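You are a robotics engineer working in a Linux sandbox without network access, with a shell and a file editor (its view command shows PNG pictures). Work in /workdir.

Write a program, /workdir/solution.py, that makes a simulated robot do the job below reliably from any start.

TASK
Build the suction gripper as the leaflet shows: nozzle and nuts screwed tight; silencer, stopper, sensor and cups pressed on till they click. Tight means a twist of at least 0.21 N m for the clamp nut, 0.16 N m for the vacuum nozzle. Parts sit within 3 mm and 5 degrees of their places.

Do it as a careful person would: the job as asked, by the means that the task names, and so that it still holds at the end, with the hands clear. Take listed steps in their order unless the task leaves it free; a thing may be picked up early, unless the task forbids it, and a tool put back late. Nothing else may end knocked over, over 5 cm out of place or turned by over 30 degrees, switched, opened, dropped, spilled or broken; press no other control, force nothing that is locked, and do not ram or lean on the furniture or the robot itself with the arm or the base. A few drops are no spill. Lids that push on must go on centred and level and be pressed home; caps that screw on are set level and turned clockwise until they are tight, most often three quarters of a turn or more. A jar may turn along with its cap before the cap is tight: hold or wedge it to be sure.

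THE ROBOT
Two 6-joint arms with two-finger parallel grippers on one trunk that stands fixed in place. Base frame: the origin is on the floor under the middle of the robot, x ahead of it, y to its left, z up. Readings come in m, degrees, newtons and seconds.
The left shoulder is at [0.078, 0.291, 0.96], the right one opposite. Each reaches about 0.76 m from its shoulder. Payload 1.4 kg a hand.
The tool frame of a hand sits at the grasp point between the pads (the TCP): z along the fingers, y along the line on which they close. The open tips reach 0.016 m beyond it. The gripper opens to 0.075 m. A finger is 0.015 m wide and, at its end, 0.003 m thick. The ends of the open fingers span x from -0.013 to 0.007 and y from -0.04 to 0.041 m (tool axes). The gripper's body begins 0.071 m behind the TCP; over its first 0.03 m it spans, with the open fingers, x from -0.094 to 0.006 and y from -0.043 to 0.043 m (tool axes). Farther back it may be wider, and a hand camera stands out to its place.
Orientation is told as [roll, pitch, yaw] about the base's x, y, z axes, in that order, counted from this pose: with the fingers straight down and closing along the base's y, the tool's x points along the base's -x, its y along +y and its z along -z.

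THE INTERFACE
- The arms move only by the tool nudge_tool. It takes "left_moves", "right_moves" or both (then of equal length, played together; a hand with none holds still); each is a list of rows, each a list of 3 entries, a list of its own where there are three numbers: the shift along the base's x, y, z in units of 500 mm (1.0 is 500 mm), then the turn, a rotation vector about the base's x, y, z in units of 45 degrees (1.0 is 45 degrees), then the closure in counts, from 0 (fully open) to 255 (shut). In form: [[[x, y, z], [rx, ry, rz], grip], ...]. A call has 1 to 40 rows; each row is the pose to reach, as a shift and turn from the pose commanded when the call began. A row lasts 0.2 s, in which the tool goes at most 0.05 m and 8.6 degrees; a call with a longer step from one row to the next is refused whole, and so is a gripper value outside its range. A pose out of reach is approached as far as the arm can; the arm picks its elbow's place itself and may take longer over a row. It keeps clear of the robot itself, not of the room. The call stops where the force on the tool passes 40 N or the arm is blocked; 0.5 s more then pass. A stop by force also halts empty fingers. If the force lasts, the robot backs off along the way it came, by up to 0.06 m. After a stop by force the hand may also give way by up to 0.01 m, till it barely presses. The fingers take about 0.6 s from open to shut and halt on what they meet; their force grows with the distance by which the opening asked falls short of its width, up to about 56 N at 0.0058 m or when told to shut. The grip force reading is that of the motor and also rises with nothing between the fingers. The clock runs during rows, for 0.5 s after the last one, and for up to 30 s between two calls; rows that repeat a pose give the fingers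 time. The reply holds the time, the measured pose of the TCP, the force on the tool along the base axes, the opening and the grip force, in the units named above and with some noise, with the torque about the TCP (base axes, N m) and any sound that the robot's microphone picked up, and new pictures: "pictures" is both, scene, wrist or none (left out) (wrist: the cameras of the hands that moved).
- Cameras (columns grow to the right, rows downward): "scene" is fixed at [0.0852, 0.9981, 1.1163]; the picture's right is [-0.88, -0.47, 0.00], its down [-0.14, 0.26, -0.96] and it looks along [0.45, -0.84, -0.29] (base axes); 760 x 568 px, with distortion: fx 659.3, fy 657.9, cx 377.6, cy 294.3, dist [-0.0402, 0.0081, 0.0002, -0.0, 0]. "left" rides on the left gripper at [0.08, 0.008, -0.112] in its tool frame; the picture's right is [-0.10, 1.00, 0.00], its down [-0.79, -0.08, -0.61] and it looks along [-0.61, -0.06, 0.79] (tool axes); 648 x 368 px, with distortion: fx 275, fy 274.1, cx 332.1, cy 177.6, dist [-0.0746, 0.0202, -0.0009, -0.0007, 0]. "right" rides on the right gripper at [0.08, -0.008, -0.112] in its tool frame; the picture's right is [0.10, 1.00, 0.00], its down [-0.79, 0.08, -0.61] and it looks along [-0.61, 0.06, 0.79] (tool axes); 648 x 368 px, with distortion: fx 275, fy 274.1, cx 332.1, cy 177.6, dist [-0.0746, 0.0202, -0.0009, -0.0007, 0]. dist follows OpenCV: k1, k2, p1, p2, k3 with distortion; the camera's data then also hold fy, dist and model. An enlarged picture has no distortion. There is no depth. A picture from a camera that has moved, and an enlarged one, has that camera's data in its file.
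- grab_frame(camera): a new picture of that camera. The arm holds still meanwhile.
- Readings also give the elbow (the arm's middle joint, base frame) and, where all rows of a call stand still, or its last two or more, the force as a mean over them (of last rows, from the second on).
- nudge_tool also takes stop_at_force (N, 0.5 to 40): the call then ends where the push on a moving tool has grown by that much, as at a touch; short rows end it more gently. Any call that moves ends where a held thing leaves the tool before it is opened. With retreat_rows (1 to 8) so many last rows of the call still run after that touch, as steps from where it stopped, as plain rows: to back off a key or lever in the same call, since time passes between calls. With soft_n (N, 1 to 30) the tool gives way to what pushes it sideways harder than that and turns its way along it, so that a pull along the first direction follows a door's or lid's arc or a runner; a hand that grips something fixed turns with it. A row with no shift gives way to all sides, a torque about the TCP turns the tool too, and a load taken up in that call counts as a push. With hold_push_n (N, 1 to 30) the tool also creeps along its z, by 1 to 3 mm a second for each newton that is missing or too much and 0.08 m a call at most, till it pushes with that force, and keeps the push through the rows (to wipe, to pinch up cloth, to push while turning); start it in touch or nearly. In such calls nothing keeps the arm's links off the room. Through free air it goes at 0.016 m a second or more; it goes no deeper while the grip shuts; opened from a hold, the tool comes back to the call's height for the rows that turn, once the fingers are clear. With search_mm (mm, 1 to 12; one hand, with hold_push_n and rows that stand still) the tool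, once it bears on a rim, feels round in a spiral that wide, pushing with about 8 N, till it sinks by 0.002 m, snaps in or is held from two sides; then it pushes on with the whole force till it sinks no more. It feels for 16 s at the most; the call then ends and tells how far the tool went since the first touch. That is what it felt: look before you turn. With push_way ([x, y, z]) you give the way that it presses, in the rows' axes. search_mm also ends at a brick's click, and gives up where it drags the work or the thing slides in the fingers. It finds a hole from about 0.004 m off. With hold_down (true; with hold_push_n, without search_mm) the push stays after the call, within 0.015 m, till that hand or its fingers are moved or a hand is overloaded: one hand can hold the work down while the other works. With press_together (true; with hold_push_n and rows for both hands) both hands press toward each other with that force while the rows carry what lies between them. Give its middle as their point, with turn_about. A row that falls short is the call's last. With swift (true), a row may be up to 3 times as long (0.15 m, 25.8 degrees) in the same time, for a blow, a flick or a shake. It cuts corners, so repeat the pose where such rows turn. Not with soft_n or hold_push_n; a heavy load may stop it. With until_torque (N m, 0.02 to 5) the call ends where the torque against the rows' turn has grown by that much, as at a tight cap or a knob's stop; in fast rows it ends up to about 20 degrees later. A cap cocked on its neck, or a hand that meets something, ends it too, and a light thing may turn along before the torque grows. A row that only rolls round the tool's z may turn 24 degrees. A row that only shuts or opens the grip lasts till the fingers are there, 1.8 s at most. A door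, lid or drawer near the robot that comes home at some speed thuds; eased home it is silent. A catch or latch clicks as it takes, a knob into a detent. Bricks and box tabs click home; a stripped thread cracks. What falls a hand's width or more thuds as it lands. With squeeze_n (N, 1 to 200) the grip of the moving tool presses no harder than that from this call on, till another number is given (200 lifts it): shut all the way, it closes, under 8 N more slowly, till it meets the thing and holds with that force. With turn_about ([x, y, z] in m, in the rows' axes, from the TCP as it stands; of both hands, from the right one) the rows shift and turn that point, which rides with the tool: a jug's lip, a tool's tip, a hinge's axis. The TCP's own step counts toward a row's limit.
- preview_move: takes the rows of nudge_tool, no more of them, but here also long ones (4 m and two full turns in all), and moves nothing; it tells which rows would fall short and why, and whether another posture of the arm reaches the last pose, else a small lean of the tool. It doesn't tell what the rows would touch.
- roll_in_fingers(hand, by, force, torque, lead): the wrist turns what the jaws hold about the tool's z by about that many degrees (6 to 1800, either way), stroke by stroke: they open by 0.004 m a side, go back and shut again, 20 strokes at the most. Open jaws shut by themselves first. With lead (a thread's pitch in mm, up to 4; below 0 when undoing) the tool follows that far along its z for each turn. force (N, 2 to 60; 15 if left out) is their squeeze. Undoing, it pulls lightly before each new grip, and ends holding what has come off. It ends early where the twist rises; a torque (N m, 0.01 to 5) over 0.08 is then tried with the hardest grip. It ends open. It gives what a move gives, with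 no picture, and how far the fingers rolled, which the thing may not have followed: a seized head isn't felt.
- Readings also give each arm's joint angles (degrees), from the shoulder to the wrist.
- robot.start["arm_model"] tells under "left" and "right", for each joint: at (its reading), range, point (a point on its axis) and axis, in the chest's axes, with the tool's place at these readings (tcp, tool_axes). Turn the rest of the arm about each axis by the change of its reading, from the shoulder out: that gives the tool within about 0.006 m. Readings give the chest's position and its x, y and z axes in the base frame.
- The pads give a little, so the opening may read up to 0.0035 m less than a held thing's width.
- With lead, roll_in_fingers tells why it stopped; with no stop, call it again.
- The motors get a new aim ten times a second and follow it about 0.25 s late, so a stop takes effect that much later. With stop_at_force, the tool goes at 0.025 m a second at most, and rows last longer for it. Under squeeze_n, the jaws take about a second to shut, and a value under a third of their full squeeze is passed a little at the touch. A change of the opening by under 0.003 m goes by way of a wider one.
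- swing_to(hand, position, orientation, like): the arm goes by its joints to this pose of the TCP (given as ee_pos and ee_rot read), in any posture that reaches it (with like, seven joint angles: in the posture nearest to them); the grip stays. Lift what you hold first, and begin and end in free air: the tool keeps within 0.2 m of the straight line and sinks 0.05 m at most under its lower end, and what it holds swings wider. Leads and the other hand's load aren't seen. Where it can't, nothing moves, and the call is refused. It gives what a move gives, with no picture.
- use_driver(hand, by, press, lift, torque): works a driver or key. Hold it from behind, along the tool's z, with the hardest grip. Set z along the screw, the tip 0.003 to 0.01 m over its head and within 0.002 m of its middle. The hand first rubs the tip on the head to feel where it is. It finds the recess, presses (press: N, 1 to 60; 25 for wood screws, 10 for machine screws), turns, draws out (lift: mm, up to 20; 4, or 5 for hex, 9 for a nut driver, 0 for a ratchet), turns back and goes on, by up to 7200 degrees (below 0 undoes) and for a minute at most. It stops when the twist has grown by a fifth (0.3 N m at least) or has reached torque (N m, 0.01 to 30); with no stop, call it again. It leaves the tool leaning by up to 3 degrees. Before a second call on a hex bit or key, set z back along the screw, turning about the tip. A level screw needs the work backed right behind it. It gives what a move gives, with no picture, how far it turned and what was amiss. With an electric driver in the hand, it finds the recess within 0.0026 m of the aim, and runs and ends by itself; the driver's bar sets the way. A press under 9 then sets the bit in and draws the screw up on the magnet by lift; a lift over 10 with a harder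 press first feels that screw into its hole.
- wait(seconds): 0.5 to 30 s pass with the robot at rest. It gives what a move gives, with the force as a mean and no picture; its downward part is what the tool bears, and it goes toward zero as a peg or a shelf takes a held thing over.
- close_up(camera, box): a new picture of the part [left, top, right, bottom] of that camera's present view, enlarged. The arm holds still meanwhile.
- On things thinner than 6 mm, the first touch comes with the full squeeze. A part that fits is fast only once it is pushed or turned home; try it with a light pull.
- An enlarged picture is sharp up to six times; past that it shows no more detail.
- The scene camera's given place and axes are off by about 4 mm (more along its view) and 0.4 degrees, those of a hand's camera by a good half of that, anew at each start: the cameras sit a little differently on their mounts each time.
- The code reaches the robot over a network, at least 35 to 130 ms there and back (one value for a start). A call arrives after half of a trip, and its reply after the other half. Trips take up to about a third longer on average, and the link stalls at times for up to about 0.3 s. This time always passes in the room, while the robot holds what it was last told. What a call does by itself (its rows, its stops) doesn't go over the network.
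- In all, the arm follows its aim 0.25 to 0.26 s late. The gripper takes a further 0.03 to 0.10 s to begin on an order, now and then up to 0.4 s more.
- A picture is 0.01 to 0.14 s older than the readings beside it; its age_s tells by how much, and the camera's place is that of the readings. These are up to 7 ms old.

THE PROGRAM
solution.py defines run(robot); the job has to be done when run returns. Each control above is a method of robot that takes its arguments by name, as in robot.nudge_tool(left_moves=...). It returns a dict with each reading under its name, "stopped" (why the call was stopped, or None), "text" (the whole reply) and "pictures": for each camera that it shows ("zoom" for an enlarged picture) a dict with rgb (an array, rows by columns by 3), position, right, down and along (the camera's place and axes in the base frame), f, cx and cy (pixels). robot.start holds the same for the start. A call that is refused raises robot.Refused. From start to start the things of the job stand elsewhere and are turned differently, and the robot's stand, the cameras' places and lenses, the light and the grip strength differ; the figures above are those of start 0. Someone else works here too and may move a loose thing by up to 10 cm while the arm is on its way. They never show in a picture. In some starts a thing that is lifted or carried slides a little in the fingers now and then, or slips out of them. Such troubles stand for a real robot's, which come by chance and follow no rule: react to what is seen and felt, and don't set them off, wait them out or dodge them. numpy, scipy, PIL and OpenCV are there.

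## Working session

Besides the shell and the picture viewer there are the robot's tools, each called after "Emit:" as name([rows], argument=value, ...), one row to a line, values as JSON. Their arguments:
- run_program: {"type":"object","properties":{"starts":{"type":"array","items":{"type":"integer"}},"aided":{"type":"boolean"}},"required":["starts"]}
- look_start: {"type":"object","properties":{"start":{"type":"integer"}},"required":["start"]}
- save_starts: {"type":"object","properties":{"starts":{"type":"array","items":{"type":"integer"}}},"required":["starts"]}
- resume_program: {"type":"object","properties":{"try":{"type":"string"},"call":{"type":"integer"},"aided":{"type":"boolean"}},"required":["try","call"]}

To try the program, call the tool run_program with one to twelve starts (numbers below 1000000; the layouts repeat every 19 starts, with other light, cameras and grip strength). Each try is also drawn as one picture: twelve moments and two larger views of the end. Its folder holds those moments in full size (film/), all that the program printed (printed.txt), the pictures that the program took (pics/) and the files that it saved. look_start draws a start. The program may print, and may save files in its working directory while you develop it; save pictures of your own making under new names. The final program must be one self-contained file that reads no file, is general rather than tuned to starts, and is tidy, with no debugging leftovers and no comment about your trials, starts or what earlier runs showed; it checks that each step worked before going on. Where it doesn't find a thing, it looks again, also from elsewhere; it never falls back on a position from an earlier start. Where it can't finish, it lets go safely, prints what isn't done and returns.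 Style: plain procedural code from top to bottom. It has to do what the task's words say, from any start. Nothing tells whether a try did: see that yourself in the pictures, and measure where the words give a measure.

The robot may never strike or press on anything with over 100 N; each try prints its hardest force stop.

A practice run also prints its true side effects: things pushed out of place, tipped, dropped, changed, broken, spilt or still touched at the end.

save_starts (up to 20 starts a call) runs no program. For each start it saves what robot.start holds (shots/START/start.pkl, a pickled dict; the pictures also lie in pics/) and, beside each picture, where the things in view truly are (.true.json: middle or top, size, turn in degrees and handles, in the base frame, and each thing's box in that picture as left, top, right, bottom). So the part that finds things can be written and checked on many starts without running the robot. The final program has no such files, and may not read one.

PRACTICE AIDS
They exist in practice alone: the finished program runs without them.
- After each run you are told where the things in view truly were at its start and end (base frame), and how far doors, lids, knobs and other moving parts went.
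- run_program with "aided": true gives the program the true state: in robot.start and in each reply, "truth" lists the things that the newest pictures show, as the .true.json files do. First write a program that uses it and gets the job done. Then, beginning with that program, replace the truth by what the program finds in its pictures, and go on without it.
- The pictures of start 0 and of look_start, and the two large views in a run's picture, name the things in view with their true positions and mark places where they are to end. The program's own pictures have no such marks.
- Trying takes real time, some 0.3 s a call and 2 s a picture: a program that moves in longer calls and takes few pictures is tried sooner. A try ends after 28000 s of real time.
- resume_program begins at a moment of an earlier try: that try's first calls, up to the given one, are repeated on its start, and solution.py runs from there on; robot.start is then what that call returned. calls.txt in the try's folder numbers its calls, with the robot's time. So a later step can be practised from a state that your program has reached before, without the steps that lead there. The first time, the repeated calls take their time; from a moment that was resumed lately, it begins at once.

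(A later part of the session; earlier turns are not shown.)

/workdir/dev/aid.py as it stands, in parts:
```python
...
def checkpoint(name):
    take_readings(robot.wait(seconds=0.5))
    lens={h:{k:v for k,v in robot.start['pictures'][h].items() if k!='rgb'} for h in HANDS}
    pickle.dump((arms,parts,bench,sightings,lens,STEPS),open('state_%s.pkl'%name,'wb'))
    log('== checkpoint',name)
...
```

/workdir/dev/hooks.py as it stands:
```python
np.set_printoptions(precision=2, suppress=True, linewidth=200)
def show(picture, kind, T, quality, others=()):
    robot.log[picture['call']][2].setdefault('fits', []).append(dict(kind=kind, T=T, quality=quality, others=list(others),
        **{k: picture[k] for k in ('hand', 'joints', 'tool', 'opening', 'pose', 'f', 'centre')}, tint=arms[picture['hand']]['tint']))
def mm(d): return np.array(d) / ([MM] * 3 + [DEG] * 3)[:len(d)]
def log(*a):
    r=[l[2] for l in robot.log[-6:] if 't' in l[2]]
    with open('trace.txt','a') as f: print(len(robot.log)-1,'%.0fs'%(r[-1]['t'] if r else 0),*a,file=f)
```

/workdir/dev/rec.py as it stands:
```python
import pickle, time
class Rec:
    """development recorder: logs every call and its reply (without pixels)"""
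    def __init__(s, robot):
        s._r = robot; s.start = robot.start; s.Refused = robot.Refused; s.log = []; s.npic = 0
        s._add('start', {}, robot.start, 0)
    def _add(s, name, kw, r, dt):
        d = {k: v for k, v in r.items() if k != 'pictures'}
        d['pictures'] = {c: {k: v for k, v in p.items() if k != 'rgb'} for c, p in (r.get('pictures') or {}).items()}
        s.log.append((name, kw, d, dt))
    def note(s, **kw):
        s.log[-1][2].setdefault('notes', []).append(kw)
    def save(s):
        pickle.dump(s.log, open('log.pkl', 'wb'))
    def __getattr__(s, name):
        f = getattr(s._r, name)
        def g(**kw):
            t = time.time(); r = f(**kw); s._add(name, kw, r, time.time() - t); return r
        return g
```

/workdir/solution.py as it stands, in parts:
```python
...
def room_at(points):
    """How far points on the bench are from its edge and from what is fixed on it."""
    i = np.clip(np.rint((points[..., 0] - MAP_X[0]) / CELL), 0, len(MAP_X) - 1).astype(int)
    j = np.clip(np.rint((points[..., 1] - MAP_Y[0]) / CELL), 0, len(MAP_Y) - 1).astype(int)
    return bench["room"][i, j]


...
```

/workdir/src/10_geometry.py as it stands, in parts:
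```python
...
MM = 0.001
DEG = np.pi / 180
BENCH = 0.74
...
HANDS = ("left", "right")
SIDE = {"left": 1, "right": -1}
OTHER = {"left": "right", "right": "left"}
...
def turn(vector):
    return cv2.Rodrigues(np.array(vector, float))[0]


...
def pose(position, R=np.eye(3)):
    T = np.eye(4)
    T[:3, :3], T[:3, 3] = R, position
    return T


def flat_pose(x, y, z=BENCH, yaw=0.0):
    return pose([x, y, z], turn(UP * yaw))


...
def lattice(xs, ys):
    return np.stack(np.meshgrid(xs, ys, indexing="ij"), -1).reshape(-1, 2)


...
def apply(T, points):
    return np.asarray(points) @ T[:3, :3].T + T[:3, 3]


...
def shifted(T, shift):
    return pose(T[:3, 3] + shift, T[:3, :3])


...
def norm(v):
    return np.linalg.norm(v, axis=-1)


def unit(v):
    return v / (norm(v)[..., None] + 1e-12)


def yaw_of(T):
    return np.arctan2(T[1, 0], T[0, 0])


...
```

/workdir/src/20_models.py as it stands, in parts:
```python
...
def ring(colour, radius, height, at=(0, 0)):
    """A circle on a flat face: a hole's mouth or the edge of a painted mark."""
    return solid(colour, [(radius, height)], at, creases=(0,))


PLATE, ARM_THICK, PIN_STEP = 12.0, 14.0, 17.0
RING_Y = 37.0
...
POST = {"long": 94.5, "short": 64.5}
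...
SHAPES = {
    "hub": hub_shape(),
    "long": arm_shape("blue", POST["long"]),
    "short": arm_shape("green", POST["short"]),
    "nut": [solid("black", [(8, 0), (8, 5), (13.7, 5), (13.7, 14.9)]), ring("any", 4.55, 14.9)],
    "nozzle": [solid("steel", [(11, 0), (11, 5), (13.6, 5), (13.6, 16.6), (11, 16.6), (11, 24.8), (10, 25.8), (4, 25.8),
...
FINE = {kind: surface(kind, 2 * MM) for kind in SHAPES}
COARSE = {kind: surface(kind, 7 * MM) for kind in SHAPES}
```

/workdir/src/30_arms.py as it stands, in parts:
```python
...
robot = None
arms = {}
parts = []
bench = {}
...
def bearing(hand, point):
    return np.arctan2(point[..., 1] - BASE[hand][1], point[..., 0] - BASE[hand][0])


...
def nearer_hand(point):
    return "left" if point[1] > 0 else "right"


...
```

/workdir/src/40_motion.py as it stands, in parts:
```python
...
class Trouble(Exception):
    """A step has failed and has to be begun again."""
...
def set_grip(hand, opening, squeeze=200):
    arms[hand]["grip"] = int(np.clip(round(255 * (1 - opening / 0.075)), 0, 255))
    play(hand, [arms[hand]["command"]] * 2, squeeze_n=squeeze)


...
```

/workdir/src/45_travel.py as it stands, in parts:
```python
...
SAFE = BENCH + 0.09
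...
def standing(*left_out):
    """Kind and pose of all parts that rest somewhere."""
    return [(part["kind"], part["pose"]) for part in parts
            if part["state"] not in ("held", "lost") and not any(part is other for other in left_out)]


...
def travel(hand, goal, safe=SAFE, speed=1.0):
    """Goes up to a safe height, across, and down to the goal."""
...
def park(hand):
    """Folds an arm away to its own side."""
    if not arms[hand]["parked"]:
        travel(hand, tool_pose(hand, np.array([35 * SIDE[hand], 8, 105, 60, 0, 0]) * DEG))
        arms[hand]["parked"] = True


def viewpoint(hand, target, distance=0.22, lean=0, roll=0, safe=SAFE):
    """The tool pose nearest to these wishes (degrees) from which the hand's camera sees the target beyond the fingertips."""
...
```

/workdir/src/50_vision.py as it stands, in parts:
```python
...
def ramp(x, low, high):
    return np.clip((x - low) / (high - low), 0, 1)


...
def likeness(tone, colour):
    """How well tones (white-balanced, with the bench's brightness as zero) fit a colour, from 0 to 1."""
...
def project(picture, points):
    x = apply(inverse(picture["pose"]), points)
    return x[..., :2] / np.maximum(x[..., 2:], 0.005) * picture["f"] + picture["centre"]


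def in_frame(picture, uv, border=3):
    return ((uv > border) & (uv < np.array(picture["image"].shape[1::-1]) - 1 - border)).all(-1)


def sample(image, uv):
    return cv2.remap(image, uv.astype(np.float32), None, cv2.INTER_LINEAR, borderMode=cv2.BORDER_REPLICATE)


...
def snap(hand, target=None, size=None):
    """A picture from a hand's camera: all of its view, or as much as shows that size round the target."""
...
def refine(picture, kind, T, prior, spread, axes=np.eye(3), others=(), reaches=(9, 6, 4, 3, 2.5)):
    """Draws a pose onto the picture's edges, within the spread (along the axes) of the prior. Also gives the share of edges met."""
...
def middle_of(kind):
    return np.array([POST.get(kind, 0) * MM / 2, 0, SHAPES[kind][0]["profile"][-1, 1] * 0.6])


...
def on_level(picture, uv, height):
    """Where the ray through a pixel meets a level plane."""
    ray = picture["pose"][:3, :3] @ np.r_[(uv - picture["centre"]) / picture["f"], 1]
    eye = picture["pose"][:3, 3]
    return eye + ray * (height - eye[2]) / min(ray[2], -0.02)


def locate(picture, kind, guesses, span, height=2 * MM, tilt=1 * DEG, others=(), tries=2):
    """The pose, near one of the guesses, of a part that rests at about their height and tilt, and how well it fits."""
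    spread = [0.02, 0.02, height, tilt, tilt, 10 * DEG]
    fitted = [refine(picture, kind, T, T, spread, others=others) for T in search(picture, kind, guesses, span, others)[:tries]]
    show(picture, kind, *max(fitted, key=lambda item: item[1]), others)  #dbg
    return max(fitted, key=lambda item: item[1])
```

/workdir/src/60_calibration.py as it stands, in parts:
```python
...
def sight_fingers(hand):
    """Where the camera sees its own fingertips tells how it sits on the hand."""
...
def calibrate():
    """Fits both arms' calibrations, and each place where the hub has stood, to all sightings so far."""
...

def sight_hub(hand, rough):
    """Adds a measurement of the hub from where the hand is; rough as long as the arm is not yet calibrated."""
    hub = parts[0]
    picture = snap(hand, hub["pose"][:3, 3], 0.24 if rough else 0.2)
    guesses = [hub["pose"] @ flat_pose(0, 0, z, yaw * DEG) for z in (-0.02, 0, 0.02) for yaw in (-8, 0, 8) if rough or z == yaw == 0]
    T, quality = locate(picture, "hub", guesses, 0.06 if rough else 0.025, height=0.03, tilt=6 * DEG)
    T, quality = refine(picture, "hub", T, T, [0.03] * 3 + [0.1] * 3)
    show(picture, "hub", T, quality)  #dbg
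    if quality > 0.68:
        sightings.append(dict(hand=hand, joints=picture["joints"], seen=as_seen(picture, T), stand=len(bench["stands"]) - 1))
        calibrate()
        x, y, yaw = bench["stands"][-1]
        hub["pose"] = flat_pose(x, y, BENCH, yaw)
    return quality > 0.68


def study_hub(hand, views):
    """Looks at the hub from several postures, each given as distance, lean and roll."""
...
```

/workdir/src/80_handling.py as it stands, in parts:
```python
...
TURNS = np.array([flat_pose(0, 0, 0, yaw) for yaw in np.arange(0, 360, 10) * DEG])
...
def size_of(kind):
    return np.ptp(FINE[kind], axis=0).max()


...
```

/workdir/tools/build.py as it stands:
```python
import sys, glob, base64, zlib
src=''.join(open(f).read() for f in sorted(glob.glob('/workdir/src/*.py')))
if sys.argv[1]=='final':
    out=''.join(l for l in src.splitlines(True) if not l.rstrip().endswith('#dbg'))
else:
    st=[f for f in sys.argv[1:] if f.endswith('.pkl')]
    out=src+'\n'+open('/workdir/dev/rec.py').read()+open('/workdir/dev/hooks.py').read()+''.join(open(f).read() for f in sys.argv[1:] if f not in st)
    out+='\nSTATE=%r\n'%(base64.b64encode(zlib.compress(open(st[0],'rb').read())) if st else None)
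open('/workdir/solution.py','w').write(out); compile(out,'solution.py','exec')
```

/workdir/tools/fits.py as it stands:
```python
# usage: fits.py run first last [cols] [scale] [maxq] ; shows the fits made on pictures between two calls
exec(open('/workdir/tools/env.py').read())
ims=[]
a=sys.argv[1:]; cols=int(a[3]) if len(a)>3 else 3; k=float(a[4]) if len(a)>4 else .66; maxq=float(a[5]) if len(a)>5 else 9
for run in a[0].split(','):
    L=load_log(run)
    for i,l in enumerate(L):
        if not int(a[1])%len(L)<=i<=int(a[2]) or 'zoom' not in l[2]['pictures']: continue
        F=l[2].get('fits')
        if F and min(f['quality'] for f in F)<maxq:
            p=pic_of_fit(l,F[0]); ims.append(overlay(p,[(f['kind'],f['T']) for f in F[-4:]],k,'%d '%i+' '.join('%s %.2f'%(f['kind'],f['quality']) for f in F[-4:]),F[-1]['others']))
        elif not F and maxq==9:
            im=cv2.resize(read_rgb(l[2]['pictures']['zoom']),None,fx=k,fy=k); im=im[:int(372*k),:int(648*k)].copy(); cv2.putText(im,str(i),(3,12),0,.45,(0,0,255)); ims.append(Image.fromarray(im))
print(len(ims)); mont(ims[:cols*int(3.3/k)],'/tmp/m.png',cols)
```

Emit:
run_program(starts=[3], aided=true)

```text
start 3: the program ran to its end; ended at 621 s after 374 calls; force stops 0; side effects: grip arm0 is still touched; picture: runs/015_start3/film.png
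truly, at the start (base frame, m): hub plate middle [0.437, -0.034, 0.759], turned -110.0 degrees; long arm middle [0.608, 0.114, 0.76], turned 106.0 degrees; long arm middle [0.509, 0.321, 0.76], turned 13.0 degrees; short arm middle [0.464, 0.203, 0.76], turned 58.0 degrees; short arm middle [0.3, 0.316, 0.76], turned 15.0 degrees; clamp nut middle [0.295, 0.18, 0.747], turned 59.0 degrees; suction cup middle [0.467, -0.421, 0.753], turned 137.0 degrees; clamp nut middle [0.467, -0.197, 0.747], turned 173.0 degrees; suction cup middle [0.604, -0.548, 0.753], turned -129.0 degrees; clamp nut middle [0.264, -0.155, 0.747], turned -110.0 degrees; suction cup middle [0.604, -0.102, 0.753], turned -79.0 degrees; clamp nut middle [0.283, 0.033, 0.747], turned 98.0 degrees; suction cup middle [0.33, -0.317, 0.753], turned -104.0 degrees; vacuum nozzle middle [0.268, -0.3, 0.757], turned 86.0 degrees; silencer middle [0.631, -0.285, 0.752], turned 147.0 degrees; sheet sensor middle [0.575, -0.012, 0.769], turned -79.0 degrees
truly, at the end (base frame, m): hub plate middle [0.385, -0.01, 0.759], turned -102.0 degrees; long arm middle [0.349, 0.085, 0.798], turned 112.0 degrees; long arm middle [0.464, 0.066, 0.772], turned 42.0 degrees; short arm middle [0.464, 0.203, 0.76], turned 58.0 degrees; short arm middle [0.3, 0.316, 0.76], turned 15.0 degrees; clamp nut middle [0.295, 0.18, 0.747], turned 59.0 degrees; suction cup middle [0.467, -0.421, 0.753], turned 137.0 degrees; clamp nut middle [0.467, -0.197, 0.747], turned 173.0 degrees; suction cup middle [0.604, -0.548, 0.753], turned -129.0 degrees; clamp nut middle [0.264, -0.155, 0.747], turned -110.0 degrees; suction cup middle [0.604, -0.102, 0.753], turned -79.0 degrees; clamp nut middle [0.283, 0.033, 0.747], turned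 98.0 degrees; suction cup middle [0.33, -0.317, 0.753], turned -104.0 degrees; vacuum nozzle middle [0.383, -0.016, 0.769], turned 129.0 degrees; silencer middle [0.631, -0.285, 0.752], turned 147.0 degrees; sheet sensor middle [0.575, -0.012, 0.769], turned -79.0 degrees
Traceback (most recent call last):
  File "solution.py", line 1499, in run
    experiment(begin(r))
    ~~~~~~~~~~^^^^^^^^^^
  File "solution.py", line 1532, in experiment
    if sum(s['done'] for s in STEPS[1:])<k: again(mount,st['kind']); checkpoint('%d'%k)
                                            ~~~~~^^^^^^^^^^^^^^^^^^
  File "solution.py", line 1521, in again
    try: return f(*a)
                ~^^^^
  File "solution.py", line 1423, in mount
    goal = set_on(hand, step)
  File "solution.py", line 1334, in set_on
    raise Trouble("the %s does not go on" % step["kind"])
<run_path>.Trouble: the long does not go on
```

```bash
cd /workdir; sed -e 's/  */ /g' runs/015_start3/trace.txt | tail -n +7 | cut -c1-130; python3 tools/fits.py 015_start3 318 999 3 .66
```

```text
41 93s stand [ 0.38 -0.03] -95 cost 2.0 []
41 93s pick hub [ 0.44 -0.05 0.74] {'hand': 'right', 'lean': 0, 'rank': 0} 1.2
44 98s seen hub 0.89 [-1.15 0.08 -0.04 -0.04 0.1 0.21]
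46 101s seen hub 0.87 [-0.46 1.02 -0. 0.06 0.04 0.12]
51 109s width 9.2 [ 0.54 -0.87 -0.51 0.44 0.29 -0.42]
56 119s slid 11 [11.21 2. 0. 0. 0. -0.38]
58 122s seen hub 0.89 [ 1.21 -1.5 0.28 0.09 0.04 -3.47]
58 122s stand [ 0.39 -0.03] -99 cost 1.2 []
59 123s == checkpoint hub
59 123s pick nozzle [ 0.27 -0.3 0.74] {'hand': 'right', 'lean': 0, 'rank': 0} 0.6
62 128s seen nozzle 0.62 [-1.59 -4.81 -0.2 -0.28 -0.06 0.23]
64 131s seen nozzle 0.55 [-0.19 -0.42 0.32 -0.17 0. -1.78]
70 141s width 26.6 [-0.82 0.16 -0.68 -0.49 0.25 0.22]
72 145s in hand 0.52 [ 0.56 0.28 -0.38 0.17 0.2 -0. ]
73 145s seen hub 0.83 [ 0.1 -0.16 0.3 0.08 0.01 0.02]
75 148s in hand 0.52 [-0.05 -0.04 0.02 0.06 -0.07 0. ]
76 148s seen hub 0.82 [-0.35 0.52 0.13 0.07 -0.04 0.06]
79 153s at [-0.43 0.92 6. 0.11 0.21 0. ]
79 153s at [-0.43 0.92 6. 0.11 0.21 0. ]
79 153s at [-0.43 0.92 6. 0.11 0.21 0. ]
80 155s at [-0.41 1.03 5.88 0.13 0.19 0.01]
80 155s at [-0.41 1.03 5.88 0.13 0.19 0.01]
80 155s at [-0.41 1.03 5.88 0.13 0.19 0.01]
80 155s at [-0.41 1.03 5.88 0.13 0.19 0.01]
85 162s seen nozzle 0.77 [-0.99 0.88 0.12 0.08 0.08 0. ]
89 169s seen hub 0.79 [0.14 1.47 0.31 0. 0.01 0.36]
90 169s rise 6.5 q 0.89
92 172s seen hub 0.78 [-0.18 -0.09 0.22 -0.03 -0.01 -0.09]
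93 172s rise 6.4 q 0.70
97 184s stroke 0 False [0.13 0.13]
101 194s seen hub 0.80 [ 0.06 0.21 -0. 0.02 -0. 0.02]
102 194s rise 5.6 q 0.69
107 207s stroke 1 False [0.12 0.16]
111 216s seen hub 0.79 [ 0.25 -0.54 -0.1 0.02 0.07 -0.08]
112 216s rise 4.6 q 0.69
116 228s stroke 2 False [0.13 0.13]
120 237s seen hub 0.77 [ 0.02 0.91 0.19 0.04 -0.03 -0.05]
121 237s rise 4.0 q 0.71
125 249s stroke 3 False [0.1 0.13]
129 258s seen hub 0.80 [-0.6 1.26 -0.35 -0. -0.03 -0.96]
130 258s rise 3.3 q 0.63
134 270s stroke 4 False [0.1 0.12]
138 279s seen hub 0.78 [-0.14 0.66 0.31 0.05 -0.03 -0.14]
139 279s rise 2.4 q 0.68
150 297s stroke 5 False [0.1 0.11 0.11 0.13 0.1 0.11 0.14 0.12]
154 306s seen hub 0.79 [-0.91 -0.05 -0.15 -0.05 0.06 -0.64]
155 306s rise 1.5 q 0.68
159 313s stroke 6 False [0.09]
162 317s seen hub 0.78 [ 0.37 -0.47 0.16 -0.03 0.02 -0.35]
163 317s rise 1.4 q 0.72
181 338s stroke 7 True [0.09 0.04 0.04 0.04 0.01 0.05 0.05 0.05 0.05 0.07 0.1 0.07 0.09 0.1 ]
184 341s seen hub 0.82 [-0.01 0.07 -0.12 -0.06 -0. 0.04]
185 341s rise 1.2 q 0.70
188 347s stroke 8 False [0.14]
191 351s seen hub 0.80 [-1.18 0.2 0.03 -0.01 0.01 -0.5 ]
192 351s rise 1.3 q 0.74
210 371s stroke 9 True [0.07 0.09 0.09 0.12 0.08 0.08 0.05 0.05 0.03 0.1 0.06 0.03 0.05 0.1 ]
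213 375s seen hub 0.78 [ 0.21 0.42 -0.05 0.01 -0.04 0.04]
214 375s rise 1.1 q 0.71
217 381s stroke 10 False [0.15]
220 384s seen hub 0.79 [-0.92 0.1 0.1 -0.02 0.01 -0.29]
221 384s rise 0.9 q 0.70
240 406s stroke 11 True [0.11 0.11 0.07 0.1 0.09 0.02 0.03 0.1 0.08 0.04 0.05 0.03 0.05 0.01]
243 410s seen hub 0.80 [ 0.27 0.07 -0.03 0.01 -0.06 -0.07]
244 410s rise 0.8 q 0.74
246 415s stroke 12 False [0.13]
249 419s seen hub 0.82 [-0.8 0.5 0.04 0.04 -0.03 -0.65]
250 419s rise 0.8 q 0.70
268 439s stroke 13 True [ 0.09 0.06 0. 0.07 -0.02 0.08 0.03 0.07 0.08 0.13 0.16 0.26 0.2 0.3 ]
271 443s seen hub 0.80 [-0.09 -0.34 -0. 0.01 0.01 -0.05]
272 443s rise 0.6 q 0.70
279 452s stroke 14 True [0.27 0.31 0.33]
283 459s == checkpoint 1
283 459s pick long [0.46 0.31 0.74] {'hand': 'left', 'lean': 0, 'rank': 0} 0.6
288 471s seen long 0.77 [ 0.77 -4.25 -1.07 0.09 0.24 -1.35]
290 474s seen long 0.74 [ 0.28 -0.29 -0.17 0.08 0.23 0.08]
292 478s width 25.2 [-0.4 -0.14 0.7 -0.05 -0.11 0.07]
294 482s in hand 0.69 [ 0.64 0.34 -0.52 -0.21 0.14 0.2 ]
295 482s seen hub 0.91 [-0.53 0.14 -1.99 -0.05 -0.13 -0.24]
297 485s in hand 0.72 [ 0.06 0.1 -0.26 -0.31 0.21 0.03]
298 485s seen hub 0.88 [-0.91 -0.38 -0.47 0.08 -0.12 -0.17]
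301 490s at [-0.39 -0.54 21.37 -0.15 -0.03 -0.16]
301 490s at [-0.39 -0.54 21.37 -0.15 -0.03 -0.16]
301 490s at [-0.39 -0.54 21.37 -0.15 -0.03 -0.16]
302 493s at [-1.35 -0.77 1.45 -0.05 0.04 -0.21]
302 493s at [-1.35 -0.77 1.45 -0.05 0.04 -0.21]
302 493s at [-1.35 -0.77 1.45 -0.05 0.04 -0.21]
302 493s at [-1.35 -0.77 1.45 -0.05 0.04 -0.21]
307 500s seen long 0.72 [ 0.22 -0.37 1.23 0.08 -0.15 -0.3 ]
308 501s == checkpoint 2
308 501s bring long to [0.48 0.32] 140 cost 10.9
308 501s pick long [0.62 0.07 0.74] {'hand': 'left', 'lean': 21, 'rank': 2} 4.7
311 508s seen long 0.67 [-0.42 -6.13 -2.74 0.18 0.19 -1. ]
313 512s seen long 0.64 [ 0.1 -2.01 -0.55 0.09 0.2 -0.16]
313 512s TROUBLE the long lies differently than planned
313 512s bring long to [0.48 0.32] 140 cost 10.9
313 512s pick long [0.62 0.06 0.74] {'hand': 'left', 'lean': 21, 'rank': 2} 4.7
316 518s seen long 0.66 [ 0.15 0.4 -0.08 0.06 0.12 -0.05]
318 520s seen long 0.67 [ 0.39 -0.06 -0.28 0.23 0.28 0.25]
320 524s width 14.8 [-0.43 -0.03 0.93 -0.03 -0.09 -0.15]
322 529s in hand 0.73 [ 0.56 0.05 -0.86 0.05 0.93 0.07]
329 540s seen long 0.64 [-4.97 1. -2.24 0.12 0.35 -0.29]
329 540s pick long [0.48 0.32 0.74] {'hand': 'left', 'lean': 0, 'rank': 0} 0.9
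332 546s seen long 0.92 [ 0.89 -0.95 -0.79 -0.03 -0.04 0.14]
334 548s seen long 0.84 [-0. -0.84 0.68 -0.09 -0.14 -0.13]
339 557s width 25.2 [ 0.78 0.27 0.57 -0.35 -0.12 0.09]
341 561s in hand 0.80 [ 1.78 -0.06 -1.16 0.03 1.75 -0.34]
342 561s seen hub 0.58 [ 2.74 -3.25 -1.43 0.15 0.04 -0.14]
344 564s in hand 0.84 [-1.02 -0.16 0.84 0.16 -1.11 -0.16]
345 564s seen hub 0.41 [ 0.71 -2.1 -0.58 0.07 -0.09 -0.55]
349 571s at [-0.12 -0.55 29. -0.15 -0.12 -0.1 ]
350 575s at [ 0.11 -0.31 29.04 -0.2 -0.12 0.6 ]
351 580s at [ 0.02 -0.97 28.84 -0.21 -0.24 0.85]
354 582s in hand 0.83 [-0.1 -0.13 0.17 0.16 -0.14 0.09]
355 582s seen hub 0.46 [-0.99 -0.32 -0.54 0.07 -0.03 -0.6 ]
359 589s at [ 0.98 -1.73 29.52 -0.47 -0.3 0.01]
360 594s at [ 1.1 -1.45 29.43 -0.43 -0.35 0.58]
361 598s at [ 1.31 -1.5 29.52 -0.38 -0.5 1.12]
364 601s in hand 0.83 [-0.09 -0.02 0.07 0.01 -0.15 0.07]
365 601s seen hub 0.45 [-0.59 -0.78 -0.24 -0. -0.07 0.05]
371 611s at [ 0.6 -1.02 29.8 -0.34 -0.2 -0.13]
372 615s at [ 0.65 -1.04 29.76 -0.29 -0.27 0.67]
373 620s at [ 1.01 -0.97 29.79 -0.25 -0.43 1.07]
374 621s TROUBLE the long does not go on
13
```

View /tmp/m.png

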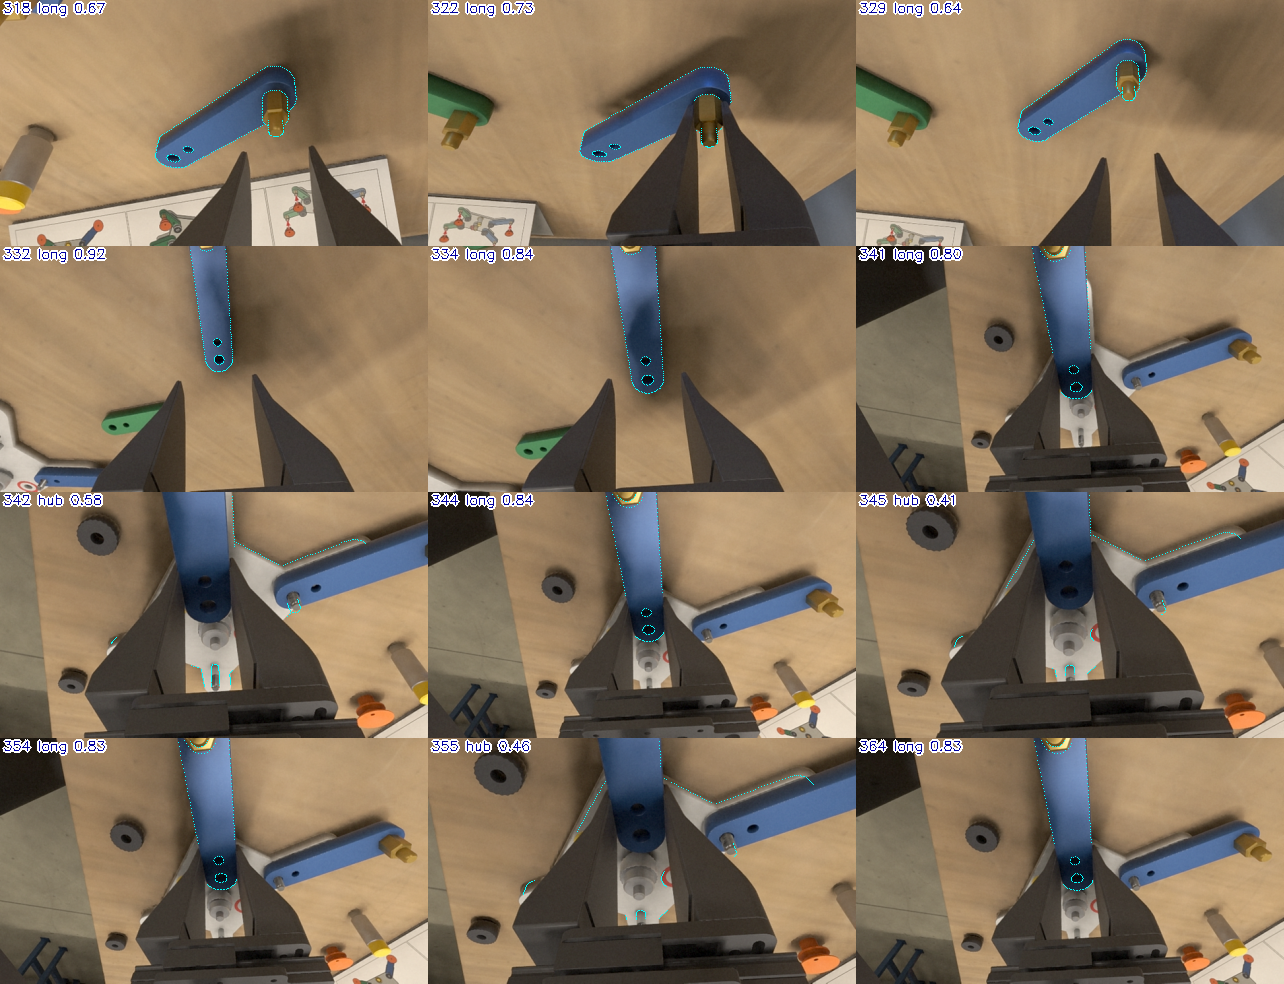

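```bash
cd /workdir
cat > src/70_survey.py <<'E'


# ---------------------------------------------------------------- finding things on the bench

CELL = 0.002
MAP_X, MAP_Y = np.arange(0.1, 1.0, CELL), np.arange(-0.85, 0.85, CELL)
MAP = lattice(MAP_X, MAP_Y).reshape(len(MAP_X), len(MAP_Y), 2)
NEEDED = {"long": 2, "short": 2, "cup": 4, "sensor": 1, "stopper": 1, "silencer": 1, "nut": 4, "nozzle": 1}
# What gives each part away from afar: a patch's colour, radius and height (mm).
PATCHES = {"long": ("blue", 11, 11), "short": ("green", 11, 11), "cup": ("orange", 17, 20), "sensor": ("yellow", 9, 53),
           "stopper": ("red", 9, 18), "silencer": ("brass", 9, 14), "nut": ("black", 12, 11), "nozzle": ("steel", 12, 16)}
OVERVIEWS = [(0.5, 0.1), (0.68, 0.1), (0.68, 0.38), (0.5, 0.45), (0.31, 0.45), (0.31, 0.12)]


def room_at(points):
    """How far points on the bench are from its edge and from what is fixed on it."""
    i = np.clip(np.rint((points[..., 0] - MAP_X[0]) / CELL), 0, len(MAP_X) - 1).astype(int)
    j = np.clip(np.rint((points[..., 1] - MAP_Y[0]) / CELL), 0, len(MAP_Y) - 1).astype(int)
    return bench["room"][i, j]


def disc(radius):
    size = 2 * round(radius / CELL) + 1
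    return cv2.getStructuringElement(cv2.MORPH_ELLIPSE, (size, size))


def plan_view(picture, colour, height):
    """How well each cell of the map, at that height over the bench, shows a colour, and whether it is in view."""
    uv = project(picture, np.dstack([MAP, np.full(MAP.shape[:2], BENCH + height)]))
    in_view = in_frame(picture, uv) & (sample(picture["mask"], uv) == 0) & (norm(MAP - picture["pose"][:2, 3]) < 0.5)
    return sample(likeness(picture["tone"], colour).astype(np.float32), uv) * in_view, in_view.astype(np.float32)


def patches(picture, colour, radius, height, most=10):
    """The places where a round patch of a colour stands out from its surroundings, clearest first."""
    shown, in_view = plan_view(picture, colour, height * MM)
    core, wide = disc(radius * MM).astype(np.float32), disc(2.5 * radius * MM).astype(np.float32)
    score = cv2.filter2D(shown, -1, core / core.sum()) - cv2.filter2D(shown, -1, wide) / (cv2.filter2D(in_view, -1, wide) + 1)
    peaks = (score > 0.25) & (score >= cv2.dilate(score, disc(1.5 * radius * MM)))
    return [np.r_[place, BENCH + height * MM] for place in MAP[peaks][np.argsort(-score[peaks])[:most]]]


def overview(x, y, hand, roll=0):
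    park(OTHER[hand])
    if arms[hand]["grip"] < 250:
        set_grip(hand, MM)
    travel(hand, viewpoint(hand, np.array([x, y, BENCH]), 0.34, -5, roll, SAFE + 0.03), SAFE + 0.02)
    return snap(hand)


def find_hub():
    """Knows the hub by its red and its yellow ring."""
    for hand in HANDS:
        for x, y in OVERVIEWS:
            picture = overview(x, y * SIDE[hand], hand)
            centres = []
            for colour in ("red", "yellow"):
                rings = cv2.dilate((plan_view(picture, colour, PLATE * MM)[0] > 0.15).astype(np.uint8), disc(0.01))
                centres.append(cv2.connectedComponentsWithStats(rings)[3][1:, ::-1] * CELL + MAP[0, 0])
            for red, yellow in ((red, yellow) for red in centres[0] for yellow in centres[1]):
                if abs(norm(red - yellow) - 2 * RING_Y * MM) < 0.016:
                    T = flat_pose(*(red + yellow) / 2, BENCH, np.arctan2(yellow[0] - red[0], red[1] - yellow[1]))
                    found, quality = measure_hub(hand, T, rough=True)[1:]
                    if quality > 0.6:
                        return flat_pose(*found[:2, 3], BENCH, yaw_of(found))
    raise Trouble("the hub plate is not to be seen")


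def lying_pose(kind):
    """How a round part rests on its side: on the edge of its outline that is nearest to its middle."""
    profile = np.vstack([part["profile"] for part in SHAPES[kind]])
    tilts = np.arange(50, 131) * DEG
    depth = (np.outer(np.sin(tilts), profile[:, 0]) - np.outer(np.cos(tilts), profile[:, 1])).max(1)
    k = np.argmin(depth + np.cos(tilts) * FINE[kind][:, 2].mean() + ramp(np.abs(tilts - np.pi / 2), 0, 1) * (kind != "cup"))
    return pose([0, 0, depth[k]], turn([0, tilts[k], 0]))


def identify(hand, kind, patch):
    """Tries a part standing, then lying, where a patch of its colour shows. Gives the best pose and how well it fits."""
    mark = np.array([POST.get(kind, 0) / 2, 0, PATCHES[kind][2]]) * MM
    picture = snap(hand, patch, size_of(kind) * 1.3 + 0.03)
    span = 0.015 + mark[0]

    def guesses(rest, turns):
        place = on_level(picture, project(picture, patch), BENCH + apply(rest, mark)[2])
        return [shifted(spin @ rest, place - apply(spin @ rest, mark)) for spin in turns]

    best = locate(picture, kind, guesses(np.eye(4), TURNS if kind in POST else TURNS[:1]), span, others=standing())
    if best[1] < 0.7 and kind not in POST:
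        lying = locate(picture, kind, guesses(lying_pose(kind), TURNS[::2]), span, 2 * MM, 6 * DEG, standing(), tries=3)
        best = lying if lying[1] > best[1] + 0.05 else best
    return best


def covered(picture, point):
    """Whether a known part stands at that point of the picture."""
    eye = picture["pose"][:3, 3]
    return any(norm(np.cross(apply(T, COARSE[kind]) - eye, unit(point - eye))).min() < 6 * MM for kind, T in standing())


def scan(x, y, hand, kinds, roll=0):
    """Looks over a stretch of the bench, and closely at all that may be a part of these kinds."""
    picture = overview(x, y, hand, roll)
    for kind in kinds:
        for patch in patches(picture, *PATCHES[kind]):
            if not covered(picture, patch):
                T, quality = identify(hand, kind, patch)
                robot.note(cand=(kind, patch, T, quality))  #dbg
                if quality > 0.55:
                    parts.append(dict(kind=kind, pose=T, state="loose", quality=quality))
    return picture
E
python3 - <<'E'
s=open('src/60_calibration.py').read()
a=s.index('def sight_hub');b=s.index('    if quality > 0.68:')
s=s[:a]+'''def measure_hub(hand, T, rough):
    """A picture, the hub's pose by that picture alone, and the fit; rough as long as the arm is not yet calibrated."""
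    picture = snap(hand, T[:3, 3], 0.24 if rough else 0.2)
    guesses = [T @ flat_pose(0, 0, z, yaw * DEG) for z in (-0.02, 0, 0.02) for yaw in (-8, 0, 8) if rough or z == yaw == 0]
    T, _ = locate(picture, "hub", guesses, 0.06 if rough else 0.025, height=0.03, tilt=6 * DEG)
    T, quality = refine(picture, "hub", T, T, [0.03] * 3 + [0.1] * 3)
    show(picture, "hub", T, quality)  #dbg
    return picture, T, quality


def sight_hub(hand, rough):
    hub = parts[0]
    picture, T, quality = measure_hub(hand, hub["pose"], rough)
'''+s[b:]
open('src/60_calibration.py','w').write(s)
s=open('dev/rec.py').read()
s=s.replace("    def note(","    def cal(s): s.note(cal={h:arms[h]['calibration'].copy() for h in HANDS})\n    def note(")
open('dev/rec.py','w').write(s)
E
cat > dev/e3.py <<'E'
def experiment(resumed):
    bench.update(fixtures=np.array([[2,2,.74]]),stands=[])
    for h in HANDS: log('fingers',sight_fingers(h))
    calibrate()
    H=find_hub(); parts.append(dict(kind='hub',pose=H,state='loose')); bench['stands'].append(np.array([H[0,3],H[1,3],yaw_of(H)]))
    for h in HANDS:
        log(h,study_hub(h,[(.3,15,0),(.24,0,50),(.22,15,90),(.22,0,0),(.24,0,-50),(.22,15,-90),(.3,40,0),(.36,25,0)]))
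    robot.cal()
    for h in HANDS[::-1]:
        for x,y in OVERVIEWS:
            p=scan(x,y*SIDE[h],h,NEEDED); robot.log[p['call']][2]['overview']=True
    checkpoint('survey')
    print(' '.join('%s%.2f'%(p['kind'][:3],p['quality']) for p in sorted(parts[1:],key=lambda p:p['kind'])))
    for h in HANDS:
        park(OTHER[h]); set_grip(h,.045)
        for p in sorted(parts[1:],key=lambda p:bearing(h,p['pose'][:3,3])):
            X=apply(p['pose'],middle_of(p['kind']))
            if nearer_hand(X)==h:
                for roll in (0,70):
                    travel(h,viewpoint(h,X,.17,0,roll,SAFE-.015),SAFE-.015); snap(h,X,size_of(p['kind'])+.03); robot.note(close=(p['kind'],p['pose']))
E
python3 tools/build.py dev/aid.py dev/e3.py
```

```text
(no output)
```

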